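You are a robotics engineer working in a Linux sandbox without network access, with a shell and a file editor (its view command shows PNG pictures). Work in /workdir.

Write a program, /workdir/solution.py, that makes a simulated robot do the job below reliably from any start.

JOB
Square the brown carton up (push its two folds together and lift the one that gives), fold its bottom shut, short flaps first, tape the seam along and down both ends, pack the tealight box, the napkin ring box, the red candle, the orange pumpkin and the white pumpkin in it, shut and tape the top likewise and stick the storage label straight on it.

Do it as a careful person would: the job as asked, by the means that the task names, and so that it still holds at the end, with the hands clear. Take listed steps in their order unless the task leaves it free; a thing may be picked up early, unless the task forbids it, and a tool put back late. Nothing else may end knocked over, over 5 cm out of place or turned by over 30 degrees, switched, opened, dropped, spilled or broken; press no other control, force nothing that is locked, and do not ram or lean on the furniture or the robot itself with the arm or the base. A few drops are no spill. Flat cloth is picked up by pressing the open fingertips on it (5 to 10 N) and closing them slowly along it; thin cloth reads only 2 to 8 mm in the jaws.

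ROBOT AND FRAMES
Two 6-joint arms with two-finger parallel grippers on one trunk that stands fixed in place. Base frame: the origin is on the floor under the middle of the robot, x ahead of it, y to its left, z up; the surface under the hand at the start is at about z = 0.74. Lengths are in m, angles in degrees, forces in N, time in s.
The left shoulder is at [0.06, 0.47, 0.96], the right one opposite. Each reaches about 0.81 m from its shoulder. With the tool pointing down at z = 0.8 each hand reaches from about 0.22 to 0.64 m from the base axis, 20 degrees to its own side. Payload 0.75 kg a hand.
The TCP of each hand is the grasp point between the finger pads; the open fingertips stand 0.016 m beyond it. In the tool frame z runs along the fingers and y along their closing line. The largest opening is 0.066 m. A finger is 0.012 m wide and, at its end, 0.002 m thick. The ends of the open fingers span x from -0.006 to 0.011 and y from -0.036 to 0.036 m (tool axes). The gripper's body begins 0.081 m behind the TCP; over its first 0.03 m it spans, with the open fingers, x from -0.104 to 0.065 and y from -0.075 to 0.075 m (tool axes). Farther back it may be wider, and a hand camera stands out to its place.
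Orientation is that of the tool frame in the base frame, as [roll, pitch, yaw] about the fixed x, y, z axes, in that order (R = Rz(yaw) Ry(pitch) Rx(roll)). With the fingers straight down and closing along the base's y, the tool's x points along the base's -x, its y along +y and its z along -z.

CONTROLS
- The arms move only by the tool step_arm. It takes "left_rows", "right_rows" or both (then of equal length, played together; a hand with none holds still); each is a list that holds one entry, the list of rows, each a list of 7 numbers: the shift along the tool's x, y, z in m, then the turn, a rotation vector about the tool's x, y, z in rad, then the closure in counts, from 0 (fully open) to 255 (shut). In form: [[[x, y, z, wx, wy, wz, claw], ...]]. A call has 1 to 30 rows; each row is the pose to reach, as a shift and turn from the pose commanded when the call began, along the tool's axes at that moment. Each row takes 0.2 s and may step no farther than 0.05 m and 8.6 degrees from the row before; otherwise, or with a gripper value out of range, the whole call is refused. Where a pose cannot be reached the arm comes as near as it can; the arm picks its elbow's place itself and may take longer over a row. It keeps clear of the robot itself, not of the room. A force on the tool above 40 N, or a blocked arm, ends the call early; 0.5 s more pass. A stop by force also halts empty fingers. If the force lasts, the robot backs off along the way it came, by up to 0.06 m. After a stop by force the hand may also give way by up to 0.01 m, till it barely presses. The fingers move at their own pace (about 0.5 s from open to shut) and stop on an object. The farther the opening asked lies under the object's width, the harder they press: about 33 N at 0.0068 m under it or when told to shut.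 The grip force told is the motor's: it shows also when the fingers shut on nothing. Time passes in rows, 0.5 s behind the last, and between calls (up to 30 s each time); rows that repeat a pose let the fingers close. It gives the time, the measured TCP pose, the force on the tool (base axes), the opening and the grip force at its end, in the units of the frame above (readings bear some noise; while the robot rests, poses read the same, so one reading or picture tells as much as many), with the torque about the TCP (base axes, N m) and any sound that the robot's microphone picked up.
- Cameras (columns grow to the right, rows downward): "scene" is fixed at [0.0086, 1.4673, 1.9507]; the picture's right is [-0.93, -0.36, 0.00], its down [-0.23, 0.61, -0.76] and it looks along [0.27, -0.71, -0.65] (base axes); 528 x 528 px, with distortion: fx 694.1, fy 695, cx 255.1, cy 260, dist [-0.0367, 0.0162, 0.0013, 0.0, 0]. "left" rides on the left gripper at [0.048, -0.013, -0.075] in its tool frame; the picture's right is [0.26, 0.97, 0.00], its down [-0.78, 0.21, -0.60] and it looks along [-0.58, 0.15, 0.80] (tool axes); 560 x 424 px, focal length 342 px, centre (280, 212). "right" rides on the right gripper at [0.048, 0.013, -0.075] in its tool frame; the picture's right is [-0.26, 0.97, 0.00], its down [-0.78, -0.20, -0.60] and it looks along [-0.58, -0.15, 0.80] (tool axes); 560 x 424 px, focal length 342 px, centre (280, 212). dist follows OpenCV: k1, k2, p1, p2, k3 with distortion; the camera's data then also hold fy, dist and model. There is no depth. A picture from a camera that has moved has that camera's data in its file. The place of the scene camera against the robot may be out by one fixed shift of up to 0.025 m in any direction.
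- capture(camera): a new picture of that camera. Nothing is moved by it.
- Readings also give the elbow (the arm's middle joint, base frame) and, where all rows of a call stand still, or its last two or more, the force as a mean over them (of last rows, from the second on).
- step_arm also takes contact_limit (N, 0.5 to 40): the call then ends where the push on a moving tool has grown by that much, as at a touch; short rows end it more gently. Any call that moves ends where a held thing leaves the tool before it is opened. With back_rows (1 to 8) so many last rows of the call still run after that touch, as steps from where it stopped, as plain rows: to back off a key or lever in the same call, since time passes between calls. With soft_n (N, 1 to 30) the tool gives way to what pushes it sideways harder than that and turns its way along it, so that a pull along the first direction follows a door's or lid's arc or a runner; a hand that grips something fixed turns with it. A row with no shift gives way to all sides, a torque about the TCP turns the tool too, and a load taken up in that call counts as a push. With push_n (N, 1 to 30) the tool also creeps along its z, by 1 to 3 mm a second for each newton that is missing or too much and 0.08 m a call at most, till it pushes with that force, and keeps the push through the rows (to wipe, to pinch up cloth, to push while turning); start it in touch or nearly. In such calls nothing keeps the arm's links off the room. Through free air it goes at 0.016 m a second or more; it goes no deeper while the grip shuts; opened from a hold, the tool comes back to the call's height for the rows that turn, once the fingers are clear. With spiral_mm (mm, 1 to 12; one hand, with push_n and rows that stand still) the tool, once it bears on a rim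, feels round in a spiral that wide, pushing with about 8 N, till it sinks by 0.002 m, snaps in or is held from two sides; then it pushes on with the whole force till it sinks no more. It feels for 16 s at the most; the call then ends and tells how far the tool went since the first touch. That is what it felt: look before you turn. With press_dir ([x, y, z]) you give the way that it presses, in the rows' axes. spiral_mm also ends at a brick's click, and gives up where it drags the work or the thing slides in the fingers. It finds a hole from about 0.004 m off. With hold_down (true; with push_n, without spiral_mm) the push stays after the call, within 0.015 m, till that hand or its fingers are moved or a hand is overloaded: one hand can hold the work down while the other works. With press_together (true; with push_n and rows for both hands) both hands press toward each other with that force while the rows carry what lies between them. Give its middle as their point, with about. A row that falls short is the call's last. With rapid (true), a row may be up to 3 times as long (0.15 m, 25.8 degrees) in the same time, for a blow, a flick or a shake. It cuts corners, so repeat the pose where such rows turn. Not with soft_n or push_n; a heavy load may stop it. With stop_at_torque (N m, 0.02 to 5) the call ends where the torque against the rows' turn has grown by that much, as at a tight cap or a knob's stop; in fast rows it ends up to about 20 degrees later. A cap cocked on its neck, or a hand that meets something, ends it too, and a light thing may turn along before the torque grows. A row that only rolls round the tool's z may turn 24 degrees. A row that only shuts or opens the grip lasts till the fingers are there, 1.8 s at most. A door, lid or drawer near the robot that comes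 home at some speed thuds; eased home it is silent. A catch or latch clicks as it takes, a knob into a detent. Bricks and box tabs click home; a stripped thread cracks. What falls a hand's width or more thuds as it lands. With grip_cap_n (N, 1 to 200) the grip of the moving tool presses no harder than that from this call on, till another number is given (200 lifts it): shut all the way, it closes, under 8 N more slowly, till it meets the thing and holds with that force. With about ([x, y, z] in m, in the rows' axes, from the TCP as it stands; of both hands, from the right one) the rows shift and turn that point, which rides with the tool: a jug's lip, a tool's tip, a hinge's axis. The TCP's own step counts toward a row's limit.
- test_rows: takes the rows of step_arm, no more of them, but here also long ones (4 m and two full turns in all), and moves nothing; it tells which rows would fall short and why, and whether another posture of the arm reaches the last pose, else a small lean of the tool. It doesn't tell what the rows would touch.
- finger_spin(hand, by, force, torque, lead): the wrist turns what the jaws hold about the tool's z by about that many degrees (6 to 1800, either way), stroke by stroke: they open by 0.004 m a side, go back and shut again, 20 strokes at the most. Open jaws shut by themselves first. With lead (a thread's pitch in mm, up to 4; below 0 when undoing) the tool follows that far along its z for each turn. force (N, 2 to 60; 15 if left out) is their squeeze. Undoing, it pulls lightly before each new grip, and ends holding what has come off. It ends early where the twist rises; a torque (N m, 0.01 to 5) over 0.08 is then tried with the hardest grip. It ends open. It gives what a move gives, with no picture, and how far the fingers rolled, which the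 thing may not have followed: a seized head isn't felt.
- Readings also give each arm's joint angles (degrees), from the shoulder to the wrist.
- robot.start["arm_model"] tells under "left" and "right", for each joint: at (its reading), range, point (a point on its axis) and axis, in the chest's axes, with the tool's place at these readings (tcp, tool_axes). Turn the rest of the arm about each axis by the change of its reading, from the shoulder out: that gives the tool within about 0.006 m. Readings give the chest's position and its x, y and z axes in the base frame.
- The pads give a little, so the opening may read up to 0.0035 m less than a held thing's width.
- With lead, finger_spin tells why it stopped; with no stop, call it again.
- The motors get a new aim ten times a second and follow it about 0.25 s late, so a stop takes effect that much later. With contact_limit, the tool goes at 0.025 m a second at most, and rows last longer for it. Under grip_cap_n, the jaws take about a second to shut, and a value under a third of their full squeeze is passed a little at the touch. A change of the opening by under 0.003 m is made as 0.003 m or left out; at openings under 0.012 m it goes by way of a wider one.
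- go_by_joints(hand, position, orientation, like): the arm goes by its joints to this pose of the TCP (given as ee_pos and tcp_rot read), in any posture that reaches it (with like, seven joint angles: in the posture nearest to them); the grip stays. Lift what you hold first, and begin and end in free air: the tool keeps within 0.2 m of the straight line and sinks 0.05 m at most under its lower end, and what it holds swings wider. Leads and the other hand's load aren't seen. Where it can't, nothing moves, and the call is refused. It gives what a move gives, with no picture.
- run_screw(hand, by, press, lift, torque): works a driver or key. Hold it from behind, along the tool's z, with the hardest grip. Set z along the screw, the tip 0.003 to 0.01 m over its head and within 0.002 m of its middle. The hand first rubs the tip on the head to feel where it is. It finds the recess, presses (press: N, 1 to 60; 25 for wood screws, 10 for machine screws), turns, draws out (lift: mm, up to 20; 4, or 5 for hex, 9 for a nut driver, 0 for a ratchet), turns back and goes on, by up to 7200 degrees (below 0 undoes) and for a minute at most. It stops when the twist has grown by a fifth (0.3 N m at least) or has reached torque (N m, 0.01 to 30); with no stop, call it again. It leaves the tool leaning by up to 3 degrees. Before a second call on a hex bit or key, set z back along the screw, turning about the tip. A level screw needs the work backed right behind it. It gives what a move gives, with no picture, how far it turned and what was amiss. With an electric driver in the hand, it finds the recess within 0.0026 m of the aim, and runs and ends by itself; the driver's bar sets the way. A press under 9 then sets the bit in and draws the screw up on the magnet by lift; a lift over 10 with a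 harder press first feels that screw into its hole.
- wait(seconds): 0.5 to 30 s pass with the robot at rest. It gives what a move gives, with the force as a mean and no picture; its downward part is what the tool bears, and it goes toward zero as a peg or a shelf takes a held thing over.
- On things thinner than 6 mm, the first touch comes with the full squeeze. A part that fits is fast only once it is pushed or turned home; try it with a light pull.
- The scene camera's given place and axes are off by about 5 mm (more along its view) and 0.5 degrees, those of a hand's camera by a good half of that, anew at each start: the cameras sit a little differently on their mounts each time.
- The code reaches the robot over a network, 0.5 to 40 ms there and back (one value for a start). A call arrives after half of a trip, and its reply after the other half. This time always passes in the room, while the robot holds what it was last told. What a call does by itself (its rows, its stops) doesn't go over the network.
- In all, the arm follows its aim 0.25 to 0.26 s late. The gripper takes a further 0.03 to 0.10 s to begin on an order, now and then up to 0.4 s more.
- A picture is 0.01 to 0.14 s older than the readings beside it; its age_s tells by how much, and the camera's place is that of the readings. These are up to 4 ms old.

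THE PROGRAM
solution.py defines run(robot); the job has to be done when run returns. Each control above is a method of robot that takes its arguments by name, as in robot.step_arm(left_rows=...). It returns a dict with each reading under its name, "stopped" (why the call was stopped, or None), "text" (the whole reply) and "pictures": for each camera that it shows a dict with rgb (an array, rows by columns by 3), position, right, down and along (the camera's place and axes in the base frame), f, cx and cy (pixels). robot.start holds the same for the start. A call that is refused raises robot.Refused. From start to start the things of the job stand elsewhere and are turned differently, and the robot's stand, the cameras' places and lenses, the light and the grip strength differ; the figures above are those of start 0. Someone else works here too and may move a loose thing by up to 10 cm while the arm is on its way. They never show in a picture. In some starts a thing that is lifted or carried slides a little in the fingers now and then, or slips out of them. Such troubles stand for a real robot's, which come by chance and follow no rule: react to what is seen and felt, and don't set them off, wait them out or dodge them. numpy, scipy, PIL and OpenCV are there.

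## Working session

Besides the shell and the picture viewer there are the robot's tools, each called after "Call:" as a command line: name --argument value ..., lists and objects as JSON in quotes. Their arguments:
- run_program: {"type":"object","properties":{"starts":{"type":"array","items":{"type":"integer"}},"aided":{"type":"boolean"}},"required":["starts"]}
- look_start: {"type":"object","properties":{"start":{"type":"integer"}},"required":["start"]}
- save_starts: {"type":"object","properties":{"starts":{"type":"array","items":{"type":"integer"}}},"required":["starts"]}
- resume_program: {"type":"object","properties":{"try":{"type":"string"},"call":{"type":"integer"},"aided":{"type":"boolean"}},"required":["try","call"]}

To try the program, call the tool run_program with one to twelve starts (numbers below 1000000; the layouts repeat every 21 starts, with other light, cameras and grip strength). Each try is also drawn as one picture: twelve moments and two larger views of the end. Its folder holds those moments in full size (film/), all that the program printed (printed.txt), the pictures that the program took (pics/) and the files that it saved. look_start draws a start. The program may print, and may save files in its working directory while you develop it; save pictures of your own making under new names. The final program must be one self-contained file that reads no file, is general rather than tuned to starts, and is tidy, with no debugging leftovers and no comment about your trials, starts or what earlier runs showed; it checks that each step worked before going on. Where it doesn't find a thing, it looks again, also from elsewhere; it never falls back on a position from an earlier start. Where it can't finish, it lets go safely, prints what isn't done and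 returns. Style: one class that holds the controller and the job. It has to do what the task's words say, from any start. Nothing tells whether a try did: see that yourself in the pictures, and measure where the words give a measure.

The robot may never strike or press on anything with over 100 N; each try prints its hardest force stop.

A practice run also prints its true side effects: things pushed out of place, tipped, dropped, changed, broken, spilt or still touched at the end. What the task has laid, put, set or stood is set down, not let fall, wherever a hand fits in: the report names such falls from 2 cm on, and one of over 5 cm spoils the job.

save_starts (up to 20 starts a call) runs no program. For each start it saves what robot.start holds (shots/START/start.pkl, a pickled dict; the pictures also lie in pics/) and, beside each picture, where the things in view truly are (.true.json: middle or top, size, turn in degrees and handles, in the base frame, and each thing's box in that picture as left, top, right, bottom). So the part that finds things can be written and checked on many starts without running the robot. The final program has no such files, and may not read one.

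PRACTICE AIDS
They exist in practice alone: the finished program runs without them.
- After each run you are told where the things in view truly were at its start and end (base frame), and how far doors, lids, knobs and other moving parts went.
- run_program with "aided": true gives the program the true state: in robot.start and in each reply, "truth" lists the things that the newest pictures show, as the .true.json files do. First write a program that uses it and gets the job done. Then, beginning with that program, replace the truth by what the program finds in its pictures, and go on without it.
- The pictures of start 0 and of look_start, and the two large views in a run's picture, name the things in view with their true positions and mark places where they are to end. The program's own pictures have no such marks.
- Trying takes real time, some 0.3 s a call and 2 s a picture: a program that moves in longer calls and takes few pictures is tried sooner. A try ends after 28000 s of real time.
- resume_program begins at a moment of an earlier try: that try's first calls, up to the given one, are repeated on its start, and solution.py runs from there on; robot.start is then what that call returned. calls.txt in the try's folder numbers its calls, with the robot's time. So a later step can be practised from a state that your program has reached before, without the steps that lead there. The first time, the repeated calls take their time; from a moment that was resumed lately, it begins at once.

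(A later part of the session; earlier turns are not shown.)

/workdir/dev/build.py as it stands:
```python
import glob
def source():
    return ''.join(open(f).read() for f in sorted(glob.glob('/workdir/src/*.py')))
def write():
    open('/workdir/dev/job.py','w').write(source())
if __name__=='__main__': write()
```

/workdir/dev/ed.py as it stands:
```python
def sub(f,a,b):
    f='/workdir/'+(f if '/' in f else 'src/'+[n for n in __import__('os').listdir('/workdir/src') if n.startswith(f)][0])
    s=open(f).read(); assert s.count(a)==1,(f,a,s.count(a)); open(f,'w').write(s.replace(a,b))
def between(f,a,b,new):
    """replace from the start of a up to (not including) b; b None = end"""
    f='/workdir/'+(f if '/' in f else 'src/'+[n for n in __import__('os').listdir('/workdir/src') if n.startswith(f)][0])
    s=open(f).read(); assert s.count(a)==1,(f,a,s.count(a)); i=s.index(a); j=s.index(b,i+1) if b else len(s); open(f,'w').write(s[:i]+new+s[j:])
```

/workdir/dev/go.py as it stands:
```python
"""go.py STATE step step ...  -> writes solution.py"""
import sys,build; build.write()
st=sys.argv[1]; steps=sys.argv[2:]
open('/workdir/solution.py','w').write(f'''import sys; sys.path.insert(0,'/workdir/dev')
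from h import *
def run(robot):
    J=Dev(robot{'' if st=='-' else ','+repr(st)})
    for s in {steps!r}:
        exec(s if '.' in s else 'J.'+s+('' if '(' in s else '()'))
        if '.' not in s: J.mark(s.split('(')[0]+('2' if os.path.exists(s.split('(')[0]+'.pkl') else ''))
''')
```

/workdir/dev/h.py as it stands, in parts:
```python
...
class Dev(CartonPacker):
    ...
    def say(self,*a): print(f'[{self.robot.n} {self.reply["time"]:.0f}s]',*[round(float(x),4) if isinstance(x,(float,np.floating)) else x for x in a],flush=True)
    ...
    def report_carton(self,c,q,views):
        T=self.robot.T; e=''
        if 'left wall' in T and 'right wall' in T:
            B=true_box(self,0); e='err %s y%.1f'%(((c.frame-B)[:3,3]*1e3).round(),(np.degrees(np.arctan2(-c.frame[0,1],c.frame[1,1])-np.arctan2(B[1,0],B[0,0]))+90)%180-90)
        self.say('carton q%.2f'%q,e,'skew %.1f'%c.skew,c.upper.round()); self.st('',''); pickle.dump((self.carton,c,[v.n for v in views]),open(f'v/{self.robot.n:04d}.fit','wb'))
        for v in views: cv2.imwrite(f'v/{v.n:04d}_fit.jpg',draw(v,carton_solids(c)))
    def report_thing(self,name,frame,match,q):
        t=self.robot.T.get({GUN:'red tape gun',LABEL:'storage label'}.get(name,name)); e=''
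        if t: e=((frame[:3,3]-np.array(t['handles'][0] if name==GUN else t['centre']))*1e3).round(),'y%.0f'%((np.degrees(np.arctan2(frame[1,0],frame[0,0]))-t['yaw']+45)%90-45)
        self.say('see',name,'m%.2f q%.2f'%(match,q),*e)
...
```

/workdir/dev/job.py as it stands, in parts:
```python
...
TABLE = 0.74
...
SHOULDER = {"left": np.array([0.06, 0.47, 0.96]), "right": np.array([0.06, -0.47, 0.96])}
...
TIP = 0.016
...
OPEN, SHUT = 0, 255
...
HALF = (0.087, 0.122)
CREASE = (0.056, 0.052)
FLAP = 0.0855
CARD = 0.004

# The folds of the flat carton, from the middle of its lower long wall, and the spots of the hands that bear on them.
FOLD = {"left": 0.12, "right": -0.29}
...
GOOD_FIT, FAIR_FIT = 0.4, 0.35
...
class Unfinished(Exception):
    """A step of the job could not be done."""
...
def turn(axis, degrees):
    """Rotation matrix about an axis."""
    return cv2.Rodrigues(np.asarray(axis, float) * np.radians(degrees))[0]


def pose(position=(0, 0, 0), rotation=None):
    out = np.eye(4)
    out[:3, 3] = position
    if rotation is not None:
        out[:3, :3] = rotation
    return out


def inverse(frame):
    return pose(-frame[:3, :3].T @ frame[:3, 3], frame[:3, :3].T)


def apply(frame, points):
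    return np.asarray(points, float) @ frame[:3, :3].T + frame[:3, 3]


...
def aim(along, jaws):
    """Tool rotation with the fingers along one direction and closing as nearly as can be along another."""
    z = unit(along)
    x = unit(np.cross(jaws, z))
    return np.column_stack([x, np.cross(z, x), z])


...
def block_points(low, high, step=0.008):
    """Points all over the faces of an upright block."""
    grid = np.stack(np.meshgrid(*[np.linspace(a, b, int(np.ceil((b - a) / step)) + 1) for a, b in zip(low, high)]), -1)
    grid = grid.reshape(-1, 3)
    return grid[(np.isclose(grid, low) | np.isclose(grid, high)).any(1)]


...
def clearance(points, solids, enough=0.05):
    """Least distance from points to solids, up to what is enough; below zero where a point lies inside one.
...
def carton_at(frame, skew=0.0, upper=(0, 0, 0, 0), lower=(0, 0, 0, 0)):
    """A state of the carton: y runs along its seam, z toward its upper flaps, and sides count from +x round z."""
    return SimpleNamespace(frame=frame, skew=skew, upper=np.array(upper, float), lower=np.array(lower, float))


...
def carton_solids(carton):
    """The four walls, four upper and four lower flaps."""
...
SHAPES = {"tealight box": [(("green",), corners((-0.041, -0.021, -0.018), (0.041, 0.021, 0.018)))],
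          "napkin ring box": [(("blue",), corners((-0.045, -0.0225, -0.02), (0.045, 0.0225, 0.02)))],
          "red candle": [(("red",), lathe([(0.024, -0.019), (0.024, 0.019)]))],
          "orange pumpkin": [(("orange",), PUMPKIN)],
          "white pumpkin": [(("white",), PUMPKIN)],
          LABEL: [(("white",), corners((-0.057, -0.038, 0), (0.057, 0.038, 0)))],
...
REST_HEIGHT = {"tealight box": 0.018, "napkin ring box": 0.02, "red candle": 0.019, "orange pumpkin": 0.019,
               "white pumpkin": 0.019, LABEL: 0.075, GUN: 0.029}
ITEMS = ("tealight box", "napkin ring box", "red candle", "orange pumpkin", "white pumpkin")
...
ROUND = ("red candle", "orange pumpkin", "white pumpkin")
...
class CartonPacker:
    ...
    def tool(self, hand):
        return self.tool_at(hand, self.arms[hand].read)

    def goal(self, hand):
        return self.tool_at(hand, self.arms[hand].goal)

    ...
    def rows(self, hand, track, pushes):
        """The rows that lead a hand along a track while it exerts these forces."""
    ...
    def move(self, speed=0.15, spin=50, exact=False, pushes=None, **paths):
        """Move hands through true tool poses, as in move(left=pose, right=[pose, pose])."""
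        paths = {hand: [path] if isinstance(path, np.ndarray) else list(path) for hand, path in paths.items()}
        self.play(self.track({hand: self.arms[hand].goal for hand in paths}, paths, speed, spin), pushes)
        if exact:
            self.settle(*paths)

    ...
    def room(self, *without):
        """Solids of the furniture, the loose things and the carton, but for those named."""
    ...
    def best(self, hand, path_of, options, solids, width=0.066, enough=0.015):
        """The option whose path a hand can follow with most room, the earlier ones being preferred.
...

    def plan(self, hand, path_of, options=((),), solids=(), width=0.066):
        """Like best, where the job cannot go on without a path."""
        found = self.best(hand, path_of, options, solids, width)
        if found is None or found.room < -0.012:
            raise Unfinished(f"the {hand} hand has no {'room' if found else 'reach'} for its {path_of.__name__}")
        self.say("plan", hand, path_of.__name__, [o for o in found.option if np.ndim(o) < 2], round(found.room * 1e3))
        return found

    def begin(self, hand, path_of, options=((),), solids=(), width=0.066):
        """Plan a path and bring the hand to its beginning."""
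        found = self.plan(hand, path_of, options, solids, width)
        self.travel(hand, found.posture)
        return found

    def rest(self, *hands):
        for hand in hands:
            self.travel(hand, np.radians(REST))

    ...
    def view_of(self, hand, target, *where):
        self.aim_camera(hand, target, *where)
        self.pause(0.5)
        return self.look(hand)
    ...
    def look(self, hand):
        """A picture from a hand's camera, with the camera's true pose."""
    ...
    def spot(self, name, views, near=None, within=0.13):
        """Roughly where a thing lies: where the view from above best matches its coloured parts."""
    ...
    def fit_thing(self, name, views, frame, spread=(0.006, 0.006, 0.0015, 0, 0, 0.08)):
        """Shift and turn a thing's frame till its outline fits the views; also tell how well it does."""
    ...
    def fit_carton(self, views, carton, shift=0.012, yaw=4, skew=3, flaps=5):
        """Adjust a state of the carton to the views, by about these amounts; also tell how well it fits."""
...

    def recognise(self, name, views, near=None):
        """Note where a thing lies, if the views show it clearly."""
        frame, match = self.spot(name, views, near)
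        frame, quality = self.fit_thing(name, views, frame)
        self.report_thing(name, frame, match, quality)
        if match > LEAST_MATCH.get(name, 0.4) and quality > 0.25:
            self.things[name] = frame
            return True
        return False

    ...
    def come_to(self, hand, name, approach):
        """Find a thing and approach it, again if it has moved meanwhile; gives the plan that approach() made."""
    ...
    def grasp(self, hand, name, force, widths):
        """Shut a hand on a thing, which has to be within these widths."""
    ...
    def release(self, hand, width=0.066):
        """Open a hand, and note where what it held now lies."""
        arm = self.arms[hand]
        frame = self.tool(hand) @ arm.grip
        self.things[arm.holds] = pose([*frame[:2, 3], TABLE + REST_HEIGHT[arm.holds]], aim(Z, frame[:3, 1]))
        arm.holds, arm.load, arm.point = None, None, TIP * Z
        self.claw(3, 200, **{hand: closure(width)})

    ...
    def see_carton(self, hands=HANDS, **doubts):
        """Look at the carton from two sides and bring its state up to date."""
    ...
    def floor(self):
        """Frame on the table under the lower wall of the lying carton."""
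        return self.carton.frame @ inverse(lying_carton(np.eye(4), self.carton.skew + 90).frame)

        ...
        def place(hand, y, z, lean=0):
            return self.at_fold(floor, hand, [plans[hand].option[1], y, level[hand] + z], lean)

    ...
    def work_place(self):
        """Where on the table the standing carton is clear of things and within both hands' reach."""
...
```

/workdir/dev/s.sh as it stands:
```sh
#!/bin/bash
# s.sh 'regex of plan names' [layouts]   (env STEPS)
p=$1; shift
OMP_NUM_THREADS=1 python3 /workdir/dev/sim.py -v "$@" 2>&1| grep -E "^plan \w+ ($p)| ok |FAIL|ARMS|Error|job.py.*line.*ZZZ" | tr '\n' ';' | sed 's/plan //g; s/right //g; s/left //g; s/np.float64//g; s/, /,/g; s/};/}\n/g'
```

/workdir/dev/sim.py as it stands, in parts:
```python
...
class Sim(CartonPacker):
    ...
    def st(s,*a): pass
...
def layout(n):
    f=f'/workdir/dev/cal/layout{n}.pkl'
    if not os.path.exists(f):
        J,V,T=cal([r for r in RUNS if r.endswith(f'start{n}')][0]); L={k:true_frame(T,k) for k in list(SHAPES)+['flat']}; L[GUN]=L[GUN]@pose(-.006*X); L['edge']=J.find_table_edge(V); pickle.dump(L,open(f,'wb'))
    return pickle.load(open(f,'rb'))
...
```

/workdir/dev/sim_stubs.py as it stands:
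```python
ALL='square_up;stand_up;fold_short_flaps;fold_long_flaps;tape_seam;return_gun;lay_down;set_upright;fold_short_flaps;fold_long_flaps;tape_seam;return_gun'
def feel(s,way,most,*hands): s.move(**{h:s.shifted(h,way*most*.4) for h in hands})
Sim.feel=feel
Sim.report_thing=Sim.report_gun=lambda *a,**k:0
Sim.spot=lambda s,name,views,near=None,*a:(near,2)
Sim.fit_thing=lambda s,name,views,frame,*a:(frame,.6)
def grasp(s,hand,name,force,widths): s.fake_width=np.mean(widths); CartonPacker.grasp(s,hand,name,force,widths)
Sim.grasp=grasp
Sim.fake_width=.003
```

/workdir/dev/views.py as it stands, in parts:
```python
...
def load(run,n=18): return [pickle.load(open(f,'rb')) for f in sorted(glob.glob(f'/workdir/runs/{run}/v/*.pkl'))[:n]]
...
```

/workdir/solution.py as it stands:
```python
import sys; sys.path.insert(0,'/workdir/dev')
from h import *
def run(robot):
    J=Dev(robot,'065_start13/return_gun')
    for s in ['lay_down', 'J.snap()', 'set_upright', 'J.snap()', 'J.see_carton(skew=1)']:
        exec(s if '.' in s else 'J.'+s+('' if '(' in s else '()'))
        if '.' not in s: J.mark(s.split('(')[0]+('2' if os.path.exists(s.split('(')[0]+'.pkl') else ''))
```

Call:
resume_program --try "065_start13" --call 286 --aided true

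```text
start 13: the program ran to its end; ended at 554 s after 48 calls; force stops 0; side effects: none; picture: runs/066_start13/film.png
truly, at the start (base frame, m): brown carton middle [0.391, 0.14, 0.742], turned -94.0 degrees; tealight box middle [0.391, 0.502, 0.758], turned -53.0 degrees; brown carton inside top [0.342, 0.143, 0.828], turned -94.0 degrees; napkin ring box middle [0.628, 0.128, 0.76], turned 115.0 degrees; red candle middle [0.603, 0.229, 0.761], turned -4.0 degrees; orange pumpkin middle [0.509, 0.358, 0.762], turned 2.0 degrees; white pumpkin middle [0.293, 0.501, 0.762], turned -118.0 degrees; storage label middle [0.649, -0.373, 0.815], turned -125.0 degrees; brown carton back wall middle [0.379, -0.03, 0.752], turned to 178.0 degrees (shut 90.0, open 0.0); brown carton back bottom flap middle [0.281, -0.023, 0.752], turned to 0.0 degrees (shut 90.0, open 0.0); brown carton back top flap middle [0.478, -0.037, 0.752], turned to 0.0 degrees (shut 90.0, open 0.0); brown carton front bottom flap middle [0.293, 0.147, 0.742], turned to 0.0 degrees (shut 90.0, open 0.0); brown carton left wall middle [0.394, 0.175, 0.749], turned to 2.0 degrees (shut 90.0, open 0.0); brown carton left bottom flap middle [0.299, 0.181, 0.749], turned to 0.0 degrees (shut 90.0, open 0.0); brown carton front top flap middle [0.49, 0.133, 0.742], turned to 0.0 degrees (shut 90.0, open 0.0); brown carton left top flap middle [0.488, 0.168, 0.749], turned to 0.0 degrees (shut 90.0, open 0.0)
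truly, at the end (base frame, m): brown carton middle [0.452, 0.024, 0.797], turned -60.0 degrees; tealight box middle [0.391, 0.502, 0.758], turned -53.0 degrees; brown carton inside top [0.377, -0.02, 0.748], turned -60.0 degrees; napkin ring box middle [0.628, 0.128, 0.76], turned 115.0 degrees; red candle middle [0.603, 0.229, 0.761], turned -4.0 degrees; orange pumpkin middle [0.509, 0.358, 0.762], turned 2.0 degrees; white pumpkin middle [0.293, 0.501, 0.762], turned -118.0 degrees; storage label middle [0.649, -0.373, 0.815], turned -125.0 degrees; brown carton left top flap middle [0.317, 0.083, 0.892], turned to -0.0 degrees (shut 90.0, open 0.0); brown carton right top flap middle [0.441, -0.127, 0.892], turned to 0.0 degrees (shut 90.0, open 0.0); brown carton back top flap middle [0.306, -0.069, 0.896], turned to -0.1 degrees (shut 90.0, open 0.0); brown carton front top flap middle [0.451, 0.024, 0.896], turned to 1.2 degrees (shut 90.0, open 0.0); brown carton left wall middle [0.317, 0.083, 0.797], turned to 87.7 degrees (shut 90.0, open 0.0); brown carton right wall middle [0.441, -0.127, 0.797], turned to 87.7 degrees (shut 90.0, open 0.0); brown carton back wall middle [0.306, -0.069, 0.797], turned to 92.3 degrees (shut 90.0, open 0.0); red tape gun middle [0.412, -0.346, 0.769], turned 27.0 degrees
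truly, parts that move: brown carton back wall turns from 90 (shut) to 0 (open) degrees: 178 at the start, 92.2 to 178 on the way, 92.3 at the end; brown carton back bottom flap turns from 90 (shut) to 0 (open) degrees: 0 at the start, 0 to 90.3 on the way, 90.2 at the end; brown carton back top flap turns from 90 (shut) to 0 (open) degrees: 0 at the start, -2.6 to 0.9 on the way, -0.1 at the end; brown carton front bottom flap turns from 90 (shut) to 0 (open) degrees: 0 at the start, 0 to 90.3 on the way, 90.2 at the end; brown carton left wall turns from 90 (shut) to 0 (open) degrees: 2 at the start, 2 to 87.8 on the way, 87.7 at the end; brown carton left bottom flap turns from 90 (shut) to 0 (open) degrees: 0 at the start, 0 to 90 on the way, 89.9 at the end; brown carton front top flap turns from 90 (shut) to 0 (open) degrees: 0 at the start, 0 to 1.2 on the way, 1.2 at the end; brown carton left top flap turns from 90 (shut) to 0 (open) degrees: 0 at the start, 0 to 0 on the way, -0 at the end
resumed 286 463.7 464.0
[292 472s] carton q0.44 err [-0.  2.  1.] y0.0 skew -2.8 [90. 90. 90. 90.]
[292 472s]  bbf=90.3 fbf=90.2 lbf=90.0 rbf=90.0 rw=87.7 C(301 -66 881 y-59 t90)
[292 472s] work place 0.38 -0.02 30 0.0
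[292 472s] plan left clamp ['left', 0.02, -60, 9] 14
[294 485s] plan right clamp ['right', 0.02, 120, 9] 9
[300 496s] carry bbf=90.3 lbf=90.0 rbf=90.0 rw=87.7 C(301 -66 882 y-60 t90) |l e1,0,0 F-3.0,5.1,0 w66.1 |r e0,0,0 F2.4,-5.0,-1 w66.1
[301 498s] carry bbf=90.3 lbf=90.0 rbf=90.0 rw=87.7 C(299 -66 933 y-60 t90) |l e0,0,-1 F2.6,-1.8,2 w66.1 |r e-2,0,-2 F2.5,-4.7,-3 w66.1
[302 500s] carry bbf=90.3 lbf=90.0 rbf=90.0 rw=87.7 C(307 -62 873 y-59 t45) |l e-1,0,0 F-2.7,4.5,0 w66.1 |r e-2,1,0 F0.4,-6.1,-2 w66.1
[303 502s] carry bbf=90.3 lbf=90.0 rbf=90.0 rw=87.7 C(347 -38 846 y-59 t0) |l e0,0,-2 F-3.3,6.2,1 w66.1 |r e-2,0,-1 F-0.1,-6.6,-3 w66.1
[304 504s] carry bbf=90.2 lbf=90.0 rbf=90.0 rw=87.7 C(348 -38 753 y-59 t1) |l e0,0,-1 F-6.7,11.0,2 w66.1 |r e-1,0,0 F2.1,-4.6,0 w66.1
[307 507s] down bbf=90.2 lbf=90.0 rbf=90.0 rw=87.7 C(350 -38 742 y-59 t0) |l e-1,0,-2 F2.5,-4.2,-0 w66.1 |r e2,-1,2 F0.9,0.8,0 w66.1
[308 508s] MARK lay_down
[315 520s] carton q0.54 err [-1.  2. -0.] y0.3 skew -2.8 [90. 90. 90. 90.]
[315 520s]  bbf=90.2 fbf=90.2 rbf=90.0 rw=87.7 C(350 -38 742 y-59 t0)
[315 520s] work place 0.38 -0.02 30 0.0
[315 520s] plan left pinch [0, 30, -1] 50
[319 536s] pinched bbf=90.2 ftf=1.2 rw=87.7 C(350 -38 742 y-59 t0) |l e0,-1,1 F-0.2,0.4,0 w2.5 |r e0,-1,1 F0.2,-0.4,1 w66.1
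[320 538s] upright bbf=90.2 ftf=1.2 rbf=90.0 rw=87.7 C(398 -9 785 y-60 t24) |l e1,-1,0 F-0.1,0.2,1 w2.7 |r e0,-1,1 F0.2,-0.4,1 w66.1
[321 541s] upright bbf=90.2 btf=-2.6 ftf=1.2 rbf=90.0 rw=87.7 C(478 40 842 y-60 t86) |l e-3,-1,-3 F-0.6,0.9,3 w2.7 |r e0,-1,1 F0.2,-0.4,1 w66.1
[322 543s] upright bbf=90.2 btf=-1.6 ftf=1.2 rbf=89.9 rw=87.7 C(453 27 799 y-60 t88) |l e0,0,0 F-1.7,3.7,6 w2.7 |r e0,-1,1 F0.2,-0.4,1 w66.1
[323 544s] upright bbf=90.2 ftf=1.2 rbf=89.9 rw=87.7 C(452 25 798 y-60 t90) |l e0,-1,2 F-2.0,4.7,8 w2.7 |r e0,-1,1 F0.2,-0.4,1 w66.1
[327 548s] MARK set_upright
[334 554s] carton q0.62 err [-1.  2.  2.] y-0.4 skew 2.6 [ 1.  0. -1. -0.]
[334 554s]  ftf=1.2 rw=87.7 C(452 24 797 y-60 t90)
```

```bash
cd /workdir/dev && cat views.py layouts.py | head -70; ls ../shots; python3 - <<'E'
import json,glob,numpy as np
for n in range(21):
    T={}
    for f in glob.glob(f'/workdir/shots/{n}/pics/*.true.json'):
        d=json.load(open(f)); d=d if isinstance(d,list) else d.get('things',d)
        for t in d: T[t['name']]=t
    s=f'{n:2d}'
    for k in ("tealight box", "napkin ring box", "red candle", "orange pumpkin", "white pumpkin"):
        if k not in T: s+='  ?'; continue
        c=np.array(T[k]['centre']); d=c[:2]-[.06,.47]
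        s+=' | %.2f %.2f r%.2f'%(c[0],c[1],np.linalg.norm(d))
        if 'box' in k: s+=' a%3d'%((T[k]['yaw']-np.degrees(np.arctan2(d[1],d[0]))+90)%180-90)
    print(s)
print(T['tealight box'],T['orange pumpkin'], list(T))
E
sed -n '/^COLOURS/,/^SHAPES/p' ../src/10_ctrl.py ../src/00_head.py
```

```text
import sys,glob; sys.path.insert(0,'/workdir/dev')
import build; build.write()
from h import *
class Nob:
    Refused=Exception
    def __init__(s): s.start=pickle.load(open('/workdir/shots/5/start.pkl','rb'))
class Off(CartonPacker):
    def __init__(s): super().__init__(Nob())
    def say(s,*a): print(*a)
def load(run,n=18): return [pickle.load(open(f,'rb')) for f in sorted(glob.glob(f'/workdir/runs/{run}/v/*.pkl'))[:n]]
def truth(V):
    T={}
    for v in V: T.update(v.truth)
    return T
RUNS=['005_start5']+['038_start%d'%n for n in (0,2,4,7,8,9,13,16,18,20)]
def show(p): return (255*(np.clip(np.exp(p)-6,0,255)/255)**.7).astype(np.uint8)[...,::-1]
def cal(run):
    J=Off(); J.arms,V=pickle.load(open(f'/workdir/dev/cal/{run[4:]}.pkl','rb'))
    for v in V: v.tints=None
    J.balance_colours(V); return J,V,truth(V)

def yaw(F): return np.degrees(np.arctan2(F[1,0],F[0,0]))
def true_frame(T,k):
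    if k==GUN: g=T['red tape gun']; return pose(g['handles'][0],turn(Z,g['yaw']))
    if k==LABEL: g=T['storage label']; return pose(g['centre'],turn(Z,g['yaw']+90))
    if k=='flat': g=T['brown carton']; return pose([*g['centre'][:2],TABLE],turn(Z,g['yaw']+90))
    return pose([*T[k]['centre'][:2],TABLE+REST_HEIGHT[k]],turn(Z,T[k]['yaw']))
PAL=dict(wood=(90,120,150),other=(40,40,40),green=(0,200,0),blue=(255,80,0),red=(0,0,255),orange=(0,170,255),white=(255,255,255))
def crop(J,v,k,F,n=220):
    P=[project(v,apply(F,p))[0] for _,p in SHAPES[k]]; A=np.vstack(P); c=(A.max(0)+A.min(0))/2; s=n/(1.35*np.ptp(A,axis=0).max())
    M=np.array([[s,0,n/2-s*c[0]],[0,s,n/2-s*c[1]]]); out=[]
    for im in (show(np.log(v.rgb+6.)),(sum(J.tint(v,c)[...,None]*p for c,p in PAL.items())*v.clear[...,None]).astype(np.uint8)):
        im=cv2.warpAffine(np.ascontiguousarray(im),M,(n,n),flags=cv2.INTER_CUBIC)
        for p in P: cv2.polylines(im,[cv2.convexHull(((p@M[:,:2].T+M[:,2])*16).astype(np.int32))],True,(255,255,0),1,cv2.LINE_AA,4)
        out.append(im)
    return np.vstack(out)
import json,glob,numpy as np,cv2,os,pickle
def truth(n):
    T={}
    for f in glob.glob(f'/workdir/shots/{n}/pics/*.true.json'):
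        d=json.load(open(f))
        for t in d['things']: T[t['name']]=t
    f=f'/workdir/dev/truth/{n%21}.pkl'
    if os.path.exists(f): T.update(pickle.load(open(f,'rb')))
    return T
if __name__=='__main__':
    S=260; tiles=[]
    for n in range(20):
        T=truth(n); im=np.full((200,330,3),255,np.uint8)
        P=lambda p:(int(165-p[1]*S),int(200-(p[0]-0.13)*S))
        def rect(c,s,yaw,col):
            a=np.radians(yaw); u=np.array([np.cos(a),np.sin(a)]); v=np.array([-u[1],u[0]])
            cv2.polylines(im,[np.array([P(np.array(c[:2])+i*s[0]/2*u+j*s[1]/2*v) for i,j in((1,1),(1,-1),(-1,-1),(-1,1))])],True,col,1,cv2.LINE_AA)
        rect([.4,-.03],[.178,.248],30,(200,200,200))
        for s in (-1,1): cv2.circle(im,P([.06,.47*s]),int(.6*S),(220,220,255)); cv2.circle(im,P([.06,.47*s]),int(.75*S),(235,235,255))
        for k,t in T.items():
            if k=='brown carton':
                a=np.radians(t['yaw']); rect(np.array(t['centre'][:2])+.085*np.array([np.cos(a),np.sin(a)]),[.41,.282],t['yaw'],(0,90,160))
            elif not k.startswith('brown'):
                rect(t['centre'],t['size'],t.get('yaw',0),(0,0,255) if 'gun' in k else (0,140,0) if 'label' in k else (200,0,0))
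        cv2.putText(im,str(n),(2,14),0,.5,(0,0,0)); im[:,-1]=0; im[-1]=0; tiles.append(im)
        print(n,[k for k in ('tealight box','napkin ring box','red candle','orange pumpkin','white pumpkin','storage label','red tape gun','brown carton') if k not in T],[k for k in T if not k.startswith('brown') and k not in ('tealight box','napkin ring box','red candle','orange pumpkin','white pumpkin','storage label','red tape gun')])
    cv2.imwrite('/tmp/a.png',np.vstack([np.hstack(tiles[i:i+4]) for i in range(0,20,4)]))
0
1
10
11
12
13
14
15
16
17
18
19
2
3
4
5
6
7
8
9
 0 | 0.67 0.21 r0.66 a-34 | 0.53 0.46 r0.47 a-48 | 0.64 0.42 r0.58 | 0.35 0.41 r0.30 | 0.34 0.52 r0.29
 1 | 0.56 0.48 r0.50 a 18 | 0.46 0.36 r0.41 a-84 | 0.64 0.16 r0.66 | 0.37 0.47 r0.31 | 0.51 0.25 r0.50
 2 | 0.46 0.29 r0.44 a 48 | 0.71 0.18 r0.71 a-74 | 0.46 0.16 r0.50 | 0.45 0.38 r0.40 | 0.37 0.19 r0.41
 3 | 0.66 0.13 r0.69 a-75 | 0.31 0.28 r0.32 a-58 | 0.64 0.27 r0.61 | 0.44 0.18 r0.48 | 0.52 0.25 r0.51
 4 | 0.48 0.43 r0.42 a-43 | 0.31 0.35 r0.27 a 41 | 0.66 0.12 r0.69 | 0.44 0.31 r0.41 | 0.57 0.20 r0.58
 5 | 0.50 0.20 r0.52 a-62 | 0.53 0.39 r0.47 a 47 | 0.64 0.07 r0.70 | 0.41 0.19 r0.45 | 0.38 0.39 r0.33
 6 | 0.49 0.50 r0.44 a -3 | 0.69 0.15 r0.71 a-50 | 0.47 0.34 r0.43 | 0.33 0.47 r0.27 | 0.34 0.26 r0.35
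 7 | 0.55 0.30 r0.52 a 62 | 0.49 0.42 r0.44 a-24 | 0.50 0.15 r0.55 | 0.36 0.21 r0.40 | 0.37 0.29 r0.36
 8 | 0.32 0.16 r0.41 a 51 | 0.41 0.26 r0.41 a-57 | 0.46 0.36 r0.41 | 0.52 0.26 r0.50 | 0.44 0.16 r0.49
 9 | 0.65 0.21 r0.65 a-87 | 0.55 0.24 r0.54 a 77 | 0.41 0.25 r0.41 | 0.35 0.38 r0.31 | 0.32 0.22 r0.36
10 | 0.55 0.24 r0.54 a 26 | 0.44 0.31 r0.42 a-34 | 0.57 0.34 r0.53 | 0.61 0.12 r0.65 | 0.29 0.29 r0.29
11 | 0.66 0.14 r0.68 a-62 | 0.54 0.24 r0.54 a 85 | 0.44 0.32 r0.41 | 0.37 0.18 r0.42 | 0.32 0.28 r0.32
12 | 0.54 0.39 r0.48 a 48 | 0.44 0.18 r0.48 a 82 | 0.52 0.28 r0.49 | 0.68 0.15 r0.69 | 0.36 0.43 r0.30
13 | 0.39 0.50 r0.33 a-58 | 0.63 0.13 r0.66 a-33 | 0.60 0.23 r0.59 | 0.51 0.36 r0.46 | 0.29 0.50 r0.24
14 | 0.47 0.41 r0.41 a 24 | 0.61 0.21 r0.60 a-60 | 0.72 0.20 r0.71 | 0.44 0.28 r0.43 | 0.63 0.33 r0.59
15 | 0.65 0.20 r0.65 a 13 | 0.51 0.48 r0.45 a-29 | 0.64 0.38 r0.59 | 0.49 0.31 r0.46 | 0.64 0.29 r0.60
16 | 0.56 -0.02 r0.70 a 86 | 0.56 0.51 r0.51 a-22 | 0.63 0.30 r0.59 | 0.37 0.47 r0.31 | 0.54 0.41 r0.49
17 | 0.47 0.26 r0.46 a-49 | 0.37 0.39 r0.32 a-81 | 0.51 0.50 r0.45 | 0.68 0.18 r0.68 | 0.61 0.39 r0.56
18 | 0.36 0.18 r0.42 a 81 | 0.45 0.34 r0.41 a-65 | 0.48 0.24 r0.48 | 0.56 0.25 r0.55 | 0.38 0.35 r0.34
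19 | 0.64 0.38 r0.59 a-48 | 0.51 0.35 r0.47 a 42 | 0.37 0.53 r0.32 | 0.37 0.28 r0.37 | 0.35 0.40 r0.30
20  ?  ?  ?  ?  ?
COLOURS = {"wood": [(0.02, -0.04, -1.2, 0.4), (-0.07, 0.1, -1.2, 0.5), (0.1, -0.13, -1.2, -0.1), (0.18, -0.13, -1.5, -0.4),
                    (-0.15, 0.17, 0.0, 0.5), (-0.12, 0.27, 0.1, 0.6)],
           "other": [(0.2, 0.2, -1.0, 0.1), (-0.28, 0.43, -3.0, -0.4), (-0.05, 0.28, -3.0, -1.0)],
           "green": [(-0.95, 0.08, -0.6, 0.3), (-0.7, 0.15, -1.2, 0.5), (-0.5, 0.0, -1.8, -0.3)],
           "blue": [(-0.62, 0.86, -1.2, 0.3), (-0.48, 0.7, -0.5, 0.5), (-0.36, 0.7, -1.8, -0.7)],
           "red": [(0.95, 0.25, -2.0, -0.3), (0.7, 0.15, -2.0, -0.9), (0.5, 0.39, -1.5, 0.0)],
           "orange": [(0.45, -0.55, -1.3, 0.4), (0.16, -0.52, -0.8, 0.4), (0.3, -0.27, -0.4, 0.6), (0.18, 0.0, 0.1, 0.7)],
           "white": [(-0.31, 0.42, -0.1, 2.0), (-0.24, 0.34, 0.55, 2.0)]}

# The loose things, each as convex parts with their colours, and how high its frame lies above the table.
GUN, LABEL = "tape gun", "label"
PUMPKIN = lathe([(0.016, -0.019), (0.0245, -0.011), (0.027, 0.0), (0.0245, 0.011), (0.016, 0.019)])
SHAPES = {"tealight box": [(("green",), corners((-0.041, -0.021, -0.018), (0.041, 0.021, 0.018)))],Traceback (most recent call last):
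  File "<stdin>", line 14, in <module>
KeyError: 'tealight box'
```

```bash
cd /workdir/dev && cat > ../src/60_pack.py <<'E'

    # ---------------------------------------------------------------- packing

    @staticmethod
    def item_grip(pitch, tilt, yaw):
        """Tool pose about an item's middle: pitched about the jaws' line, and tilted along it."""
        rotation = turn(Z, yaw) @ turn(Y, tilt) @ turn(X, -pitch) @ aim(-Z, X)
        return pose(turn(Z, yaw) @ turn(Y, tilt) @ Z * (0.003 + 0.036 * np.tan(np.radians(abs(tilt)))), rotation)
E
cat > /tmp/exp.py <<'E'
name='napkin ring box' if 0 else 'tealight box'
J.rest('right')
def tr(tag):
    J.look('left'); t=J.robot.T[name]; J.say(tag,(apply(inverse(J.tool('left')),t['centre'])*1e3).round(),'z%.3f'%t['centre'][2],t.get('tilt'),t['yaw'],'w%.1f'%(J.arms['left'].width*1e3))
for tilt in (0,15,23,31):
    def take(yaw,tilt):
        g=J.things[name]@J.item_grip(15,tilt,yaw); return [g@pose(-.06*Z),g,pose(.03*Z)@g]
    p=J.come_to('left',name,lambda:J.begin('left',take,[(y,s*tilt) for y in (90,-90) for s in (1,-1)],J.room(name)))
    J.move(.06,exact=True,left=p.path[1]); tr('at')
    J.grasp('left',name,10,(.03,.064)); tr('shut')
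    J.move(.06,left=p.path[2]); tr('up')
    J.move(.04,exact=True,left=p.path[1]); J.release('left'); J.move(left=p.path[0]); tr('down')
E
python3 go.py 066_start13/set_upright 'exec(open("/tmp/exp.py").read(),{**globals(),"J":J})'
```

```text
(no output)
```

Call:
resume_program --try "066_start13" --call 327 --aided true

```text
start 13: the program crashed; ended at 626 s after 73 calls; force stops 0; side effects: none; picture: runs/067_start13/film.png
truly, at the start (base frame, m): brown carton middle [0.391, 0.14, 0.742], turned -94.0 degrees; tealight box middle [0.391, 0.502, 0.758], turned -53.0 degrees; brown carton inside top [0.342, 0.143, 0.828], turned -94.0 degrees; napkin ring box middle [0.628, 0.128, 0.76], turned 115.0 degrees; red candle middle [0.603, 0.229, 0.761], turned -4.0 degrees; orange pumpkin middle [0.509, 0.358, 0.762], turned 2.0 degrees; white pumpkin middle [0.293, 0.501, 0.762], turned -118.0 degrees; storage label middle [0.649, -0.373, 0.815], turned -125.0 degrees; brown carton back wall middle [0.379, -0.03, 0.752], turned to 178.0 degrees (shut 90.0, open 0.0); brown carton back bottom flap middle [0.281, -0.023, 0.752], turned to 0.0 degrees (shut 90.0, open 0.0); brown carton back top flap middle [0.478, -0.037, 0.752], turned to 0.0 degrees (shut 90.0, open 0.0); brown carton front bottom flap middle [0.293, 0.147, 0.742], turned to 0.0 degrees (shut 90.0, open 0.0); brown carton left wall middle [0.394, 0.175, 0.749], turned to 2.0 degrees (shut 90.0, open 0.0); brown carton left bottom flap middle [0.299, 0.181, 0.749], turned to 0.0 degrees (shut 90.0, open 0.0); brown carton front top flap middle [0.49, 0.133, 0.742], turned to 0.0 degrees (shut 90.0, open 0.0); brown carton left top flap middle [0.488, 0.168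, 0.749], turned to 0.0 degrees (shut 90.0, open 0.0)
truly, at the end (base frame, m): brown carton middle [0.452, 0.024, 0.797], turned -60.0 degrees; tealight box middle [0.394, 0.504, 0.758], turned -48.0 degrees; napkin ring box middle [0.628, 0.128, 0.76], turned 115.0 degrees; red candle middle [0.603, 0.229, 0.761], turned -4.0 degrees; orange pumpkin middle [0.509, 0.358, 0.762], turned 2.0 degrees; white pumpkin middle [0.293, 0.501, 0.762], turned -118.0 degrees; storage label middle [0.649, -0.373, 0.815], turned -125.0 degrees; red tape gun middle [0.412, -0.346, 0.769], turned 27.0 degrees; brown carton right top flap middle [0.441, -0.127, 0.892], turned to 0.0 degrees (shut 90.0, open 0.0); brown carton back top flap middle [0.306, -0.069, 0.896], turned to -0.1 degrees (shut 90.0, open 0.0); brown carton right wall middle [0.441, -0.127, 0.797], turned to 87.7 degrees (shut 90.0, open 0.0); brown carton left wall middle [0.317, 0.083, 0.797], turned to 87.7 degrees (shut 90.0, open 0.0); brown carton back wall middle [0.306, -0.069, 0.797], turned to 92.3 degrees (shut 90.0, open 0.0); label feeder middle [0.67, -0.388, 0.777], turned -125.0 degrees; brown carton left top flap middle [0.317, 0.083, 0.892], turned to -0.0 degrees (shut 90.0, open 0.0)
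truly, parts that move: brown carton back wall turns from 90 (shut) to 0 (open) degrees: 178 at the start, 92.3 to 178 on the way, 92.3 at the end; brown carton back bottom flap turns from 90 (shut) to 0 (open) degrees: 0 at the start, 0 to 90.3 on the way, 90.2 at the end; brown carton back top flap turns from 90 (shut) to 0 (open) degrees: 0 at the start, -2.6 to 0.7 on the way, -0.1 at the end; brown carton front bottom flap turns from 90 (shut) to 0 (open) degrees: 0 at the start, 0 to 90.2 on the way, 90.2 at the end; brown carton left wall turns from 90 (shut) to 0 (open) degrees: 2 at the start, 2 to 87.7 on the way, 87.7 at the end; brown carton left bottom flap turns from 90 (shut) to 0 (open) degrees: 0 at the start, 0 to 90 on the way, 89.9 at the end; brown carton front top flap turns from 90 (shut) to 0 (open) degrees: 0 at the start, 0 to 1.2 on the way, 1.2 at the end; brown carton left top flap turns from 90 (shut) to 0 (open) degrees: 0 at the start, 0 to 0 on the way, -0 at the end
ee tealight box m0.00 q0.87 [-0.  3. -4.] y0
[340 564s] at [-3. -2.  0.] z0.758 0 -53.0 w65.5
[341 568s] grasp tealight box 0.041 9.4
[342 568s] shut [-4. -1.  0.] z0.758 0 -52.0 w41.0
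[344 569s] up [-4. -2. -0.] z0.788 0 -52.0 w41.0
[348 572s] down [-2. -6. 59.] z0.758 0 -52.0 w66.1
[351 576s] see tealight box m0.87 q0.65 [-1.  4. -2.] y0
[351 576s] plan left take [90, 15] 2
[353 579s] see tealight box m0.00 q0.88 [-0.  3. -3.] y-0
[355 580s] at [-0. -1. 11.] z0.758 0 -52.0 w66.1
[356 583s] grasp tealight box 0.0455 9.3
[357 583s] shut [-0. -2. 10.] z0.758 1 -51.0 w45.5
[359 584s] up [-0. -2. 10.] z0.789 5 -50.0 w43.6
[366 590s] down [-3. -8. 72.] z0.758 0 -50.0 w66.1
[369 594s] see tealight box m0.86 q0.67 [-1.  4. -2.] y-0
[369 594s] plan left take [90, 23] 2
[371 596s] see tealight box m0.00 q0.88 [-1.  3. -3.] y0
[376 600s] at [ 2. -4. 18.] z0.758 0 -50.0 w66.1
[377 604s] grasp tealight box 0.0472 9.2
[378 604s] shut [ 2.  0. 18.] z0.758 0 -49.0 w47.2
[380 605s] up [ 2.  0. 19.] z0.787 1 -49.0 w46.8
[387 610s] down [-5.  2. 71.] z0.758 0 -50.0 w66.1
[390 614s] see tealight box m0.85 q0.69 [-0.  4. -4.] y1
[390 614s] plan left take [90, 31] 2
[393 618s] see tealight box m0.00 q0.91 [-1.  3. -4.] y0
[395 619s] at [ 2. -4. 21.] z0.758 0 -50.0 w66.1
[396 622s] grasp tealight box 0.0504 7.8
[397 622s] shut [ 2. -1. 18.] z0.758 0 -49.0 w50.4
[398] !! step_arm stopped in row 3 (left hand): the held thing left the tool; the commanded pose is now the measured one []
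Traceback (most recent call last):
  File "solution.py", line 6, in run
    exec(s if '.' in s else 'J.'+s+('' if '(' in s else '()'))
    ~~~~^^^^^^^^^^^^^^^^^^^^^^^^^^^^^^^^^^^^^^^^^^^^^^^^^^^^^^
  File "<string>", line 1, in <module>
  File "<string>", line 11, in <module>
  File "/workdir/dev/job.py", line 554, in move
    self.play(self.track({hand: self.arms[hand].goal for hand in paths}, paths, speed, spin), pushes)
    ~~~~~~~~~^^^^^^^^^^^^^^^^^^^^^^^^^^^^^^^^^^^^^^^^^^^^^^^^^^^^^^^^^^^^^^^^^^^^^^^^^^^^^^^^^^^^^^^^
  File "/workdir/dev/job.py", line 507, in play
    raise Unfinished(f"a move fell short: {reply['stopped'] or 'out of reach'}")
job.Unfinished: a move fell short: stopped in row 3 (left hand): the held thing left the tool; the commanded pose is now the measured one
```

```bash
cd /workdir/dev && cat > ../src/60_pack.py <<'E'

    # ---------------------------------------------------------------- packing

    @staticmethod
    def item_grip(pitch, yaw, tilt=0):
        """Tool pose about an item's middle: pitched about the jaws' line, and tilted along it."""
        side = turn(Z, yaw) @ turn(Y, tilt)
        return pose(side @ Z * (0.003 + 0.033 * np.tan(np.radians(abs(tilt)))), side @ turn(X, -pitch) @ aim(-Z, X))

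    def inside(self, frame):
        """Whether a thing lies within the carton's walls."""
        return (np.abs(apply(inverse(self.carton.frame), frame[:3, 3])) < (*HALF, CREASE[0])).all()

    def ways_in(self, name, grip):
        """The choices for lowering an item, held with a grip, into the carton.

        The hand leans across the carton, so that its rail stays in the middle while its fingers reach one of two rows.
        """
        points = apply(grip, SHAPES[name][0][1])
        packed = self.room("table", "carton", name)

        def held(row, pitch):
            return turn(Y, -22 * row) @ turn(X, -pitch) @ aim(-Z, X)

        def lower(level, row, y, pitch):
            rotation = held(row, pitch)
            bottom = FLOOR + level - CREASE[0] - (points @ rotation.T)[:, 2].min()
            return [self.carton.frame @ pose([0.031 * row, along, z], turned) for along, z, turned in (
                (min(y, 0), 0.19, held(row, 35)), (y, 0.1, rotation), (y, bottom + 0.02, rotation), (y, bottom, rotation))]

        def choices(places):
            half = np.array([0.027, 0.027 if name in ROUND else 0.046, 0.01])
            free = [(level, row, y) for level, row, y in places if clearance(
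                apply(self.carton.frame, block_points(-half, half) + [0.04 * row, y, level - 0.028]), packed) > 0]
            return "left", lower, [(*place, pitch) for place in free for pitch in (0, 10, 20, 25, 30, -8)
                                   if (held(place[1], pitch) @ grip[:3, 2])[2] > (0.86 if name in ROUND else 0.91)], self.room("table", name)

        usual = choices([(0, 1, y) for y in (0.055, -0.005, -0.065)] if name in ROUND else [(0, -1, y) for y in (0.048, -0.052)])
        return usual if usual[2] else choices(itertools.product((0, 0.04), (-1, 1), np.arange(-0.07, 0.061, 0.01)))

    def ways_to_take(self, name):
        """The choices for taking an item squarely, with a grip that also fits into the carton."""
        def take(*angles):
            grip = self.things[name] @ self.item_grip(*angles)
            return [grip @ pose(-0.06 * Z), grip, pose(0.06 * Z) @ grip]

        pitches = [pitch for pitch in (0, 10, 20, 30, 40) if self.can(*self.ways_in(name, inverse(self.item_grip(pitch, 90))))]
        yaws = range(0, 360, 20) if name in ROUND else (90, -90)
        return "left", take, list(itertools.product(pitches, yaws)), self.room("table", name)

    def take_item(self, name, ways):
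        """Grip an item in one of the ways that ways(name) gives, and tell the rest of that path."""
        self.arms["left"].claw, self.arms["left"].point = OPEN, TIP * Z
        path = self.come_to("left", name, lambda: self.begin(*ways(name))).path
        self.move(0.06, exact=True, left=path[1])
        self.grasp("left", name, 11, (0.034, 0.06))
        return path[2:]

    def ways_to_shift(self, name):
        """The choices for moving an item, with whatever grip reaches it, to a free spot near the left arm."""
        start, solids = self.things[name], self.room("table", name)
        spots = [np.array([x, y, start[2, 3]]) for x in np.arange(self.table_edge + 0.07, 0.64, 0.03) for y in np.arange(0.17, 0.55, 0.03)]
        spots = [spot for spot in spots if np.linalg.norm(spot - SHOULDER["left"]) < 0.61 and clearance(spot[None], solids, 0.1) > 0.06]
        spots.sort(key=lambda spot: abs(np.linalg.norm(spot - start[:3, 3]) - 0.08))

        def shift(angles, spot=start[:3, 3], lift=0.008):
            grip = start @ self.item_grip(*angles)
            end = pose(spot - start[:3, 3]) @ grip
            return [grip @ pose(-0.06 * Z), grip, pose(lift * Z) @ grip, pose(lift * Z) @ end, end]

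        yaws = [(yaw, 0) for yaw in range(0, 360, 20)] if name in ROUND else [
            (side + twist, tilt) for twist in (0, 10, -10, 20, -20) for tilt in (0, 12, -12, 22, -22) for side in (90, -90)]
        angles = self.plan("left", shift, [((pitch, *yaw),) for yaw in yaws for pitch in (0, 20, 35, 48)], solids).option
        return "left", shift, [(*angles, spot, lift) for lift in (0.008, 0.05) for spot in spots[:10]], solids

    def shift_item(self, name):
        self.move(0.08, exact=True, left=self.take_item(name, self.ways_to_shift))
        self.release("left")
        self.move(left=self.goal("left") @ pose(-0.06 * Z))

    def look_inside(self):
        """Look down into the open carton, and bring its place and those of the items in it up to date."""
        views = [self.view_of("left", apply(self.carton.frame, -0.04 * Z), 0, 80, 0.36)]
        carton, quality = self.fit_carton(views, self.carton, 0.005, 2, 0, 2)
        self.report_carton(carton, quality, views)
        if quality > FAIR_FIT:
            self.carton = carton
        else:
            self.see_carton(("left", "left"), skew=0)
        return views

    def pack(self, name):
        """Take an item from the table and set it down in a free place in the carton."""
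        if not self.can(*self.ways_to_take(name)):
            self.shift_item(name)
        self.move(0.08, left=self.take_item(name, self.ways_to_take))
        path = self.begin(*self.ways_in(name, self.arms["left"].grip)).path
        for tool in path[1:]:
            self.move(0.07, 30, exact=tool is not path[-1], left=tool)
            self.st("in", "l")
        self.release("left")
        self.move(0.08, 30, left=path[-2::-1])
        if not (self.recognise(name, self.look_inside(), self.things[name]) and self.inside(self.things[name])):
            raise Unfinished(f"the {name} is not to be seen in the carton")
E
python3 - <<'E'
from ed import *
sub('00','CARD = 0.004\n','CARD = 0.004\nFLOOR = 0.008\n')
sub('15','''    def plan(self, hand''','''    def can(self, *choices):
        """Whether there is room for the best of some choices."""
        found = self.best(*choices)
        return found is not None and found.room > -0.002

    def plan(self, hand''')
sub('35','''        frame, quality = self.fit_thing(name, views, frame)
        self.report_thing(name, frame, match''','''        frame, quality = self.fit_thing(name, views, self.resting(name, frame))
        self.report_thing(name, frame, match''')
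sub('35','''        frame = self.tool(hand) @ arm.grip
        self.things[arm.holds] = pose([*frame[:2, 3], TABLE + REST_HEIGHT[arm.holds]], aim(Z, frame[:3, 1]))
''','''        self.things[arm.holds] = self.resting(arm.holds, self.tool(hand) @ arm.grip)
''')
sub('35','''    def recognise(''','''    def resting(self, name, frame):
        """Where a thing comes to rest under a frame: on the table, or on the carton's floor."""
        frame = pose([*frame[:2, 3], TABLE + REST_HEIGHT[name]], aim(Z, frame[:3, 1]))
        return pose(FLOOR * self.inside(frame) * Z) @ frame

    def recognise(''')
import build; build.write()
E
cat >> sim_stubs.py <<'E'
Sim.report_carton=lambda *a:0
Sim.fit_carton=lambda s,v,c,*a,**k:(c,.6)
def upright(s): s.carton=carton_at(s.work_place()@pose(.058*Z),lower=(90,)*4); s.rest('right')
def pack_all(s):
    for n in ITEMS: s.pack(n)
Sim.upright=upright; Sim.pack_all=pack_all
E
time STEPS='upright;pack_all' ./s.sh 'take|lower|shift'
```

```text
take [0,90] 11;lower [0,-1,0.048,0] 1;take [20,90] 50;lower [0,-1,-0.052,25] 1;shift [(48,240,0)] 50;shift [(48,240,0),array([0.546,0.17 ,0.759]),0.008] 18;5 FAIL pack_all: the hand has no reach for its take t=79 calls=43 cpu=5 {'wp': '0.39,-0.04,30','lower': 1}
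take [30,-90] 50;lower [0,-1,-0.052,20] 1;take [0,90] 50;lower [0,-1,0.048,-8] 6;shift [(0,0,0)] 50;shift [(0,0,0),array([0.585,0.47 ,0.759]),0.008] 50;0 FAIL pack_all: the hand has no reach for its take t=77 calls=42 cpu=5 {'wp': '0.40,-0.02,30','lower': 1}
take [0,90] 13;lower [0,-1,0.048,0] 1;2 FAIL pack_all: the hand has no reach for its shift t=32 calls=19 cpu=2 {'wp': '0.41,-0.04,35','lower': 1}
take [0,90] 45;lower [0,-1,0.048,-8] 6;take [10,90] 50;lower [0,-1,-0.052,20] 1;shift [(35,300,0)] 4;shift [(35,300,0),array([0.585,0.29 ,0.759]),0.05] 4;4 FAIL pack_all: the hand has no reach for its take t=82 calls=43 cpu=6 {'wp': '0.38,-0.02,30','lower': 1}
take [0,90] 29;lower [0,-1,0.048,-8] 6;take [10,90] 50;lower [0,-1,-0.052,20] 1;shift [(0,80,0)] 13;shift [(0,80,0),array([0.486,0.23 ,0.759]),0.008] 13;7 FAIL pack_all: the hand has no reach for its take t=78 calls=42 cpu=5 {'wp': '0.40,-0.02,30','lower': 1}
take [20,-90] 15;lower [0,-1,0.048,10] 0;take [10,90] 28;lower [0,-1,-0.052,20] 1;shift [(0,20,0)] 36;shift [(0,20,0),array([0.528,0.41 ,0.759]),0.008] 36;8 FAIL pack_all: the hand has no reach for its take t=82 calls=42 cpu=5 {'wp': '0.35,-0.06,30','lower': 0}
shift [(20,-80,22)] 13;shift [(20,-80,22),array([0.606,0.35 ,0.758]),0.05] 13;take [0,90] 50;lower [0,-1,0.048,-8] 6;take [10,90] 50;lower [0,-1,-0.052,20] 1;shift [(20,0,0)] 17;shift [(20,0,0),array([0.486,0.26 ,0.759]),0.008] 17;9 FAIL pack_all: the hand has no reach for its take t=98 calls=51 cpu=6 {'wp': '0.40,-0.02,30','lower': 1}
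take [0,90] 19;lower [0,-1,0.048,-8] 6;take [30,-90] 13;lower [0,-1,-0.052,20] 1;shift [(0,0,0)] 50;shift [(0,0,0),array([0.525,0.23 ,0.759]),0.008] 50;13 FAIL pack_all: the hand has no reach for its take t=73 calls=42 cpu=5 {'wp': '0.38,-0.02,30','lower': 1}
16 FAIL pack_all: the hand has no reach for its shift t=6 calls=5 cpu=2 {'wp': '0.35,0.06,35'}
take [30,-90] 13;lower [0,-1,-0.052,20] 1;take [0,90] 1;lower [0,-1,0.048,-8] 6;shift [(0,60,0)] 25;shift [(0,60,0),array([0.408,0.26 ,0.759]),0.008] 25;18 FAIL pack_all: the hand has no reach for its take t=79 calls=42 cpu=6 {'wp': '0.39,-0.03,30','lower': 1,'take': 1}
take [0,90] 45;lower [0,-1,0.048,-8] 6;take [10,90] 46;lower [0,-1,-0.052,20] 1;shift [(0,0,0)] 50;shift [(0,0,0),array([0.6  ,0.29 ,0.759]),0.008] 50;20 FAIL pack_all: the hand has no reach for its take t=78 calls=43 cpu=5 {'wp': '0.39,-0.02,30','lower': 1}
real	0m26.873s
user	0m51.673s
sys	0m0.148s
```

```bash
cd /workdir/dev && cat > x_pack.py <<'E'
from sim import *
J=Sim(layout(13)); J.say=lambda *a:0; J.step='x'; J.upright(); J.pack(ITEMS[0]); J.pack(ITEMS[1])
for n in ITEMS[:2]: print(apply(inverse(J.carton.frame),J.things[n][:3,3]))
name=ITEMS[3]; C=carton_solids(J.carton)
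for gp in (10,):
  h,f,opts,sol=J.ways_in(name,inverse(J.item_grip(gp,90)))
  for o in opts:
    r=[J.best(h,f,[o],s,w) for s,w in ((C[0:8:2],.066),(C[1:8:2],.066),(C[8:],.066),(J.room('table','carton',name),.066),(J.room('table','carton',name),.054))]
    print(o,[round(x.room*1e3) if x else None for x in r])
E
python3 x_pack.py
```

```text
[-0.0321  0.0484 -0.032 ]
[-0.0321 -0.0515 -0.03  ]
(0, 1, 0.055, 0) [7, 0, 0, -8, -6]
(0, 1, 0.055, 10) [6, -2, -1, -10, -5]
(0, 1, 0.055, 20) [5, -25, -1, -10, -5]
(0, 1, 0.055, 25) [3, -22, -1, -10, -5]
(0, 1, 0.055, 30) [1, -12, -1, -10, -4]
(0, 1, 0.055, -8) [7, 10, 0, -10, -6]
(0, 1, -0.005, 0) [None, None, None, None, None]
(0, 1, -0.005, 10) [6, 17, 3, -10, -8]
(0, 1, -0.005, 20) [5, 5, 3, -12, -7]
(0, 1, -0.005, 25) [3, -9, 3, -12, -8]
(0, 1, -0.005, 30) [2, -21, 3, -13, -9]
(0, 1, -0.005, -8) [None, None, None, None, None]
(0, 1, -0.065, 0) [None, None, None, None, None]
(0, 1, -0.065, 10) [None, None, None, None, None]
(0, 1, -0.065, 20) [5, -1, -1, -14, -9]
(0, 1, -0.065, 25) [3, 1, -1, -14, -12]
(0, 1, -0.065, 30) [2, -1, -1, -16, -12]
(0, 1, -0.065, -8) [None, None, None, None, None]
```

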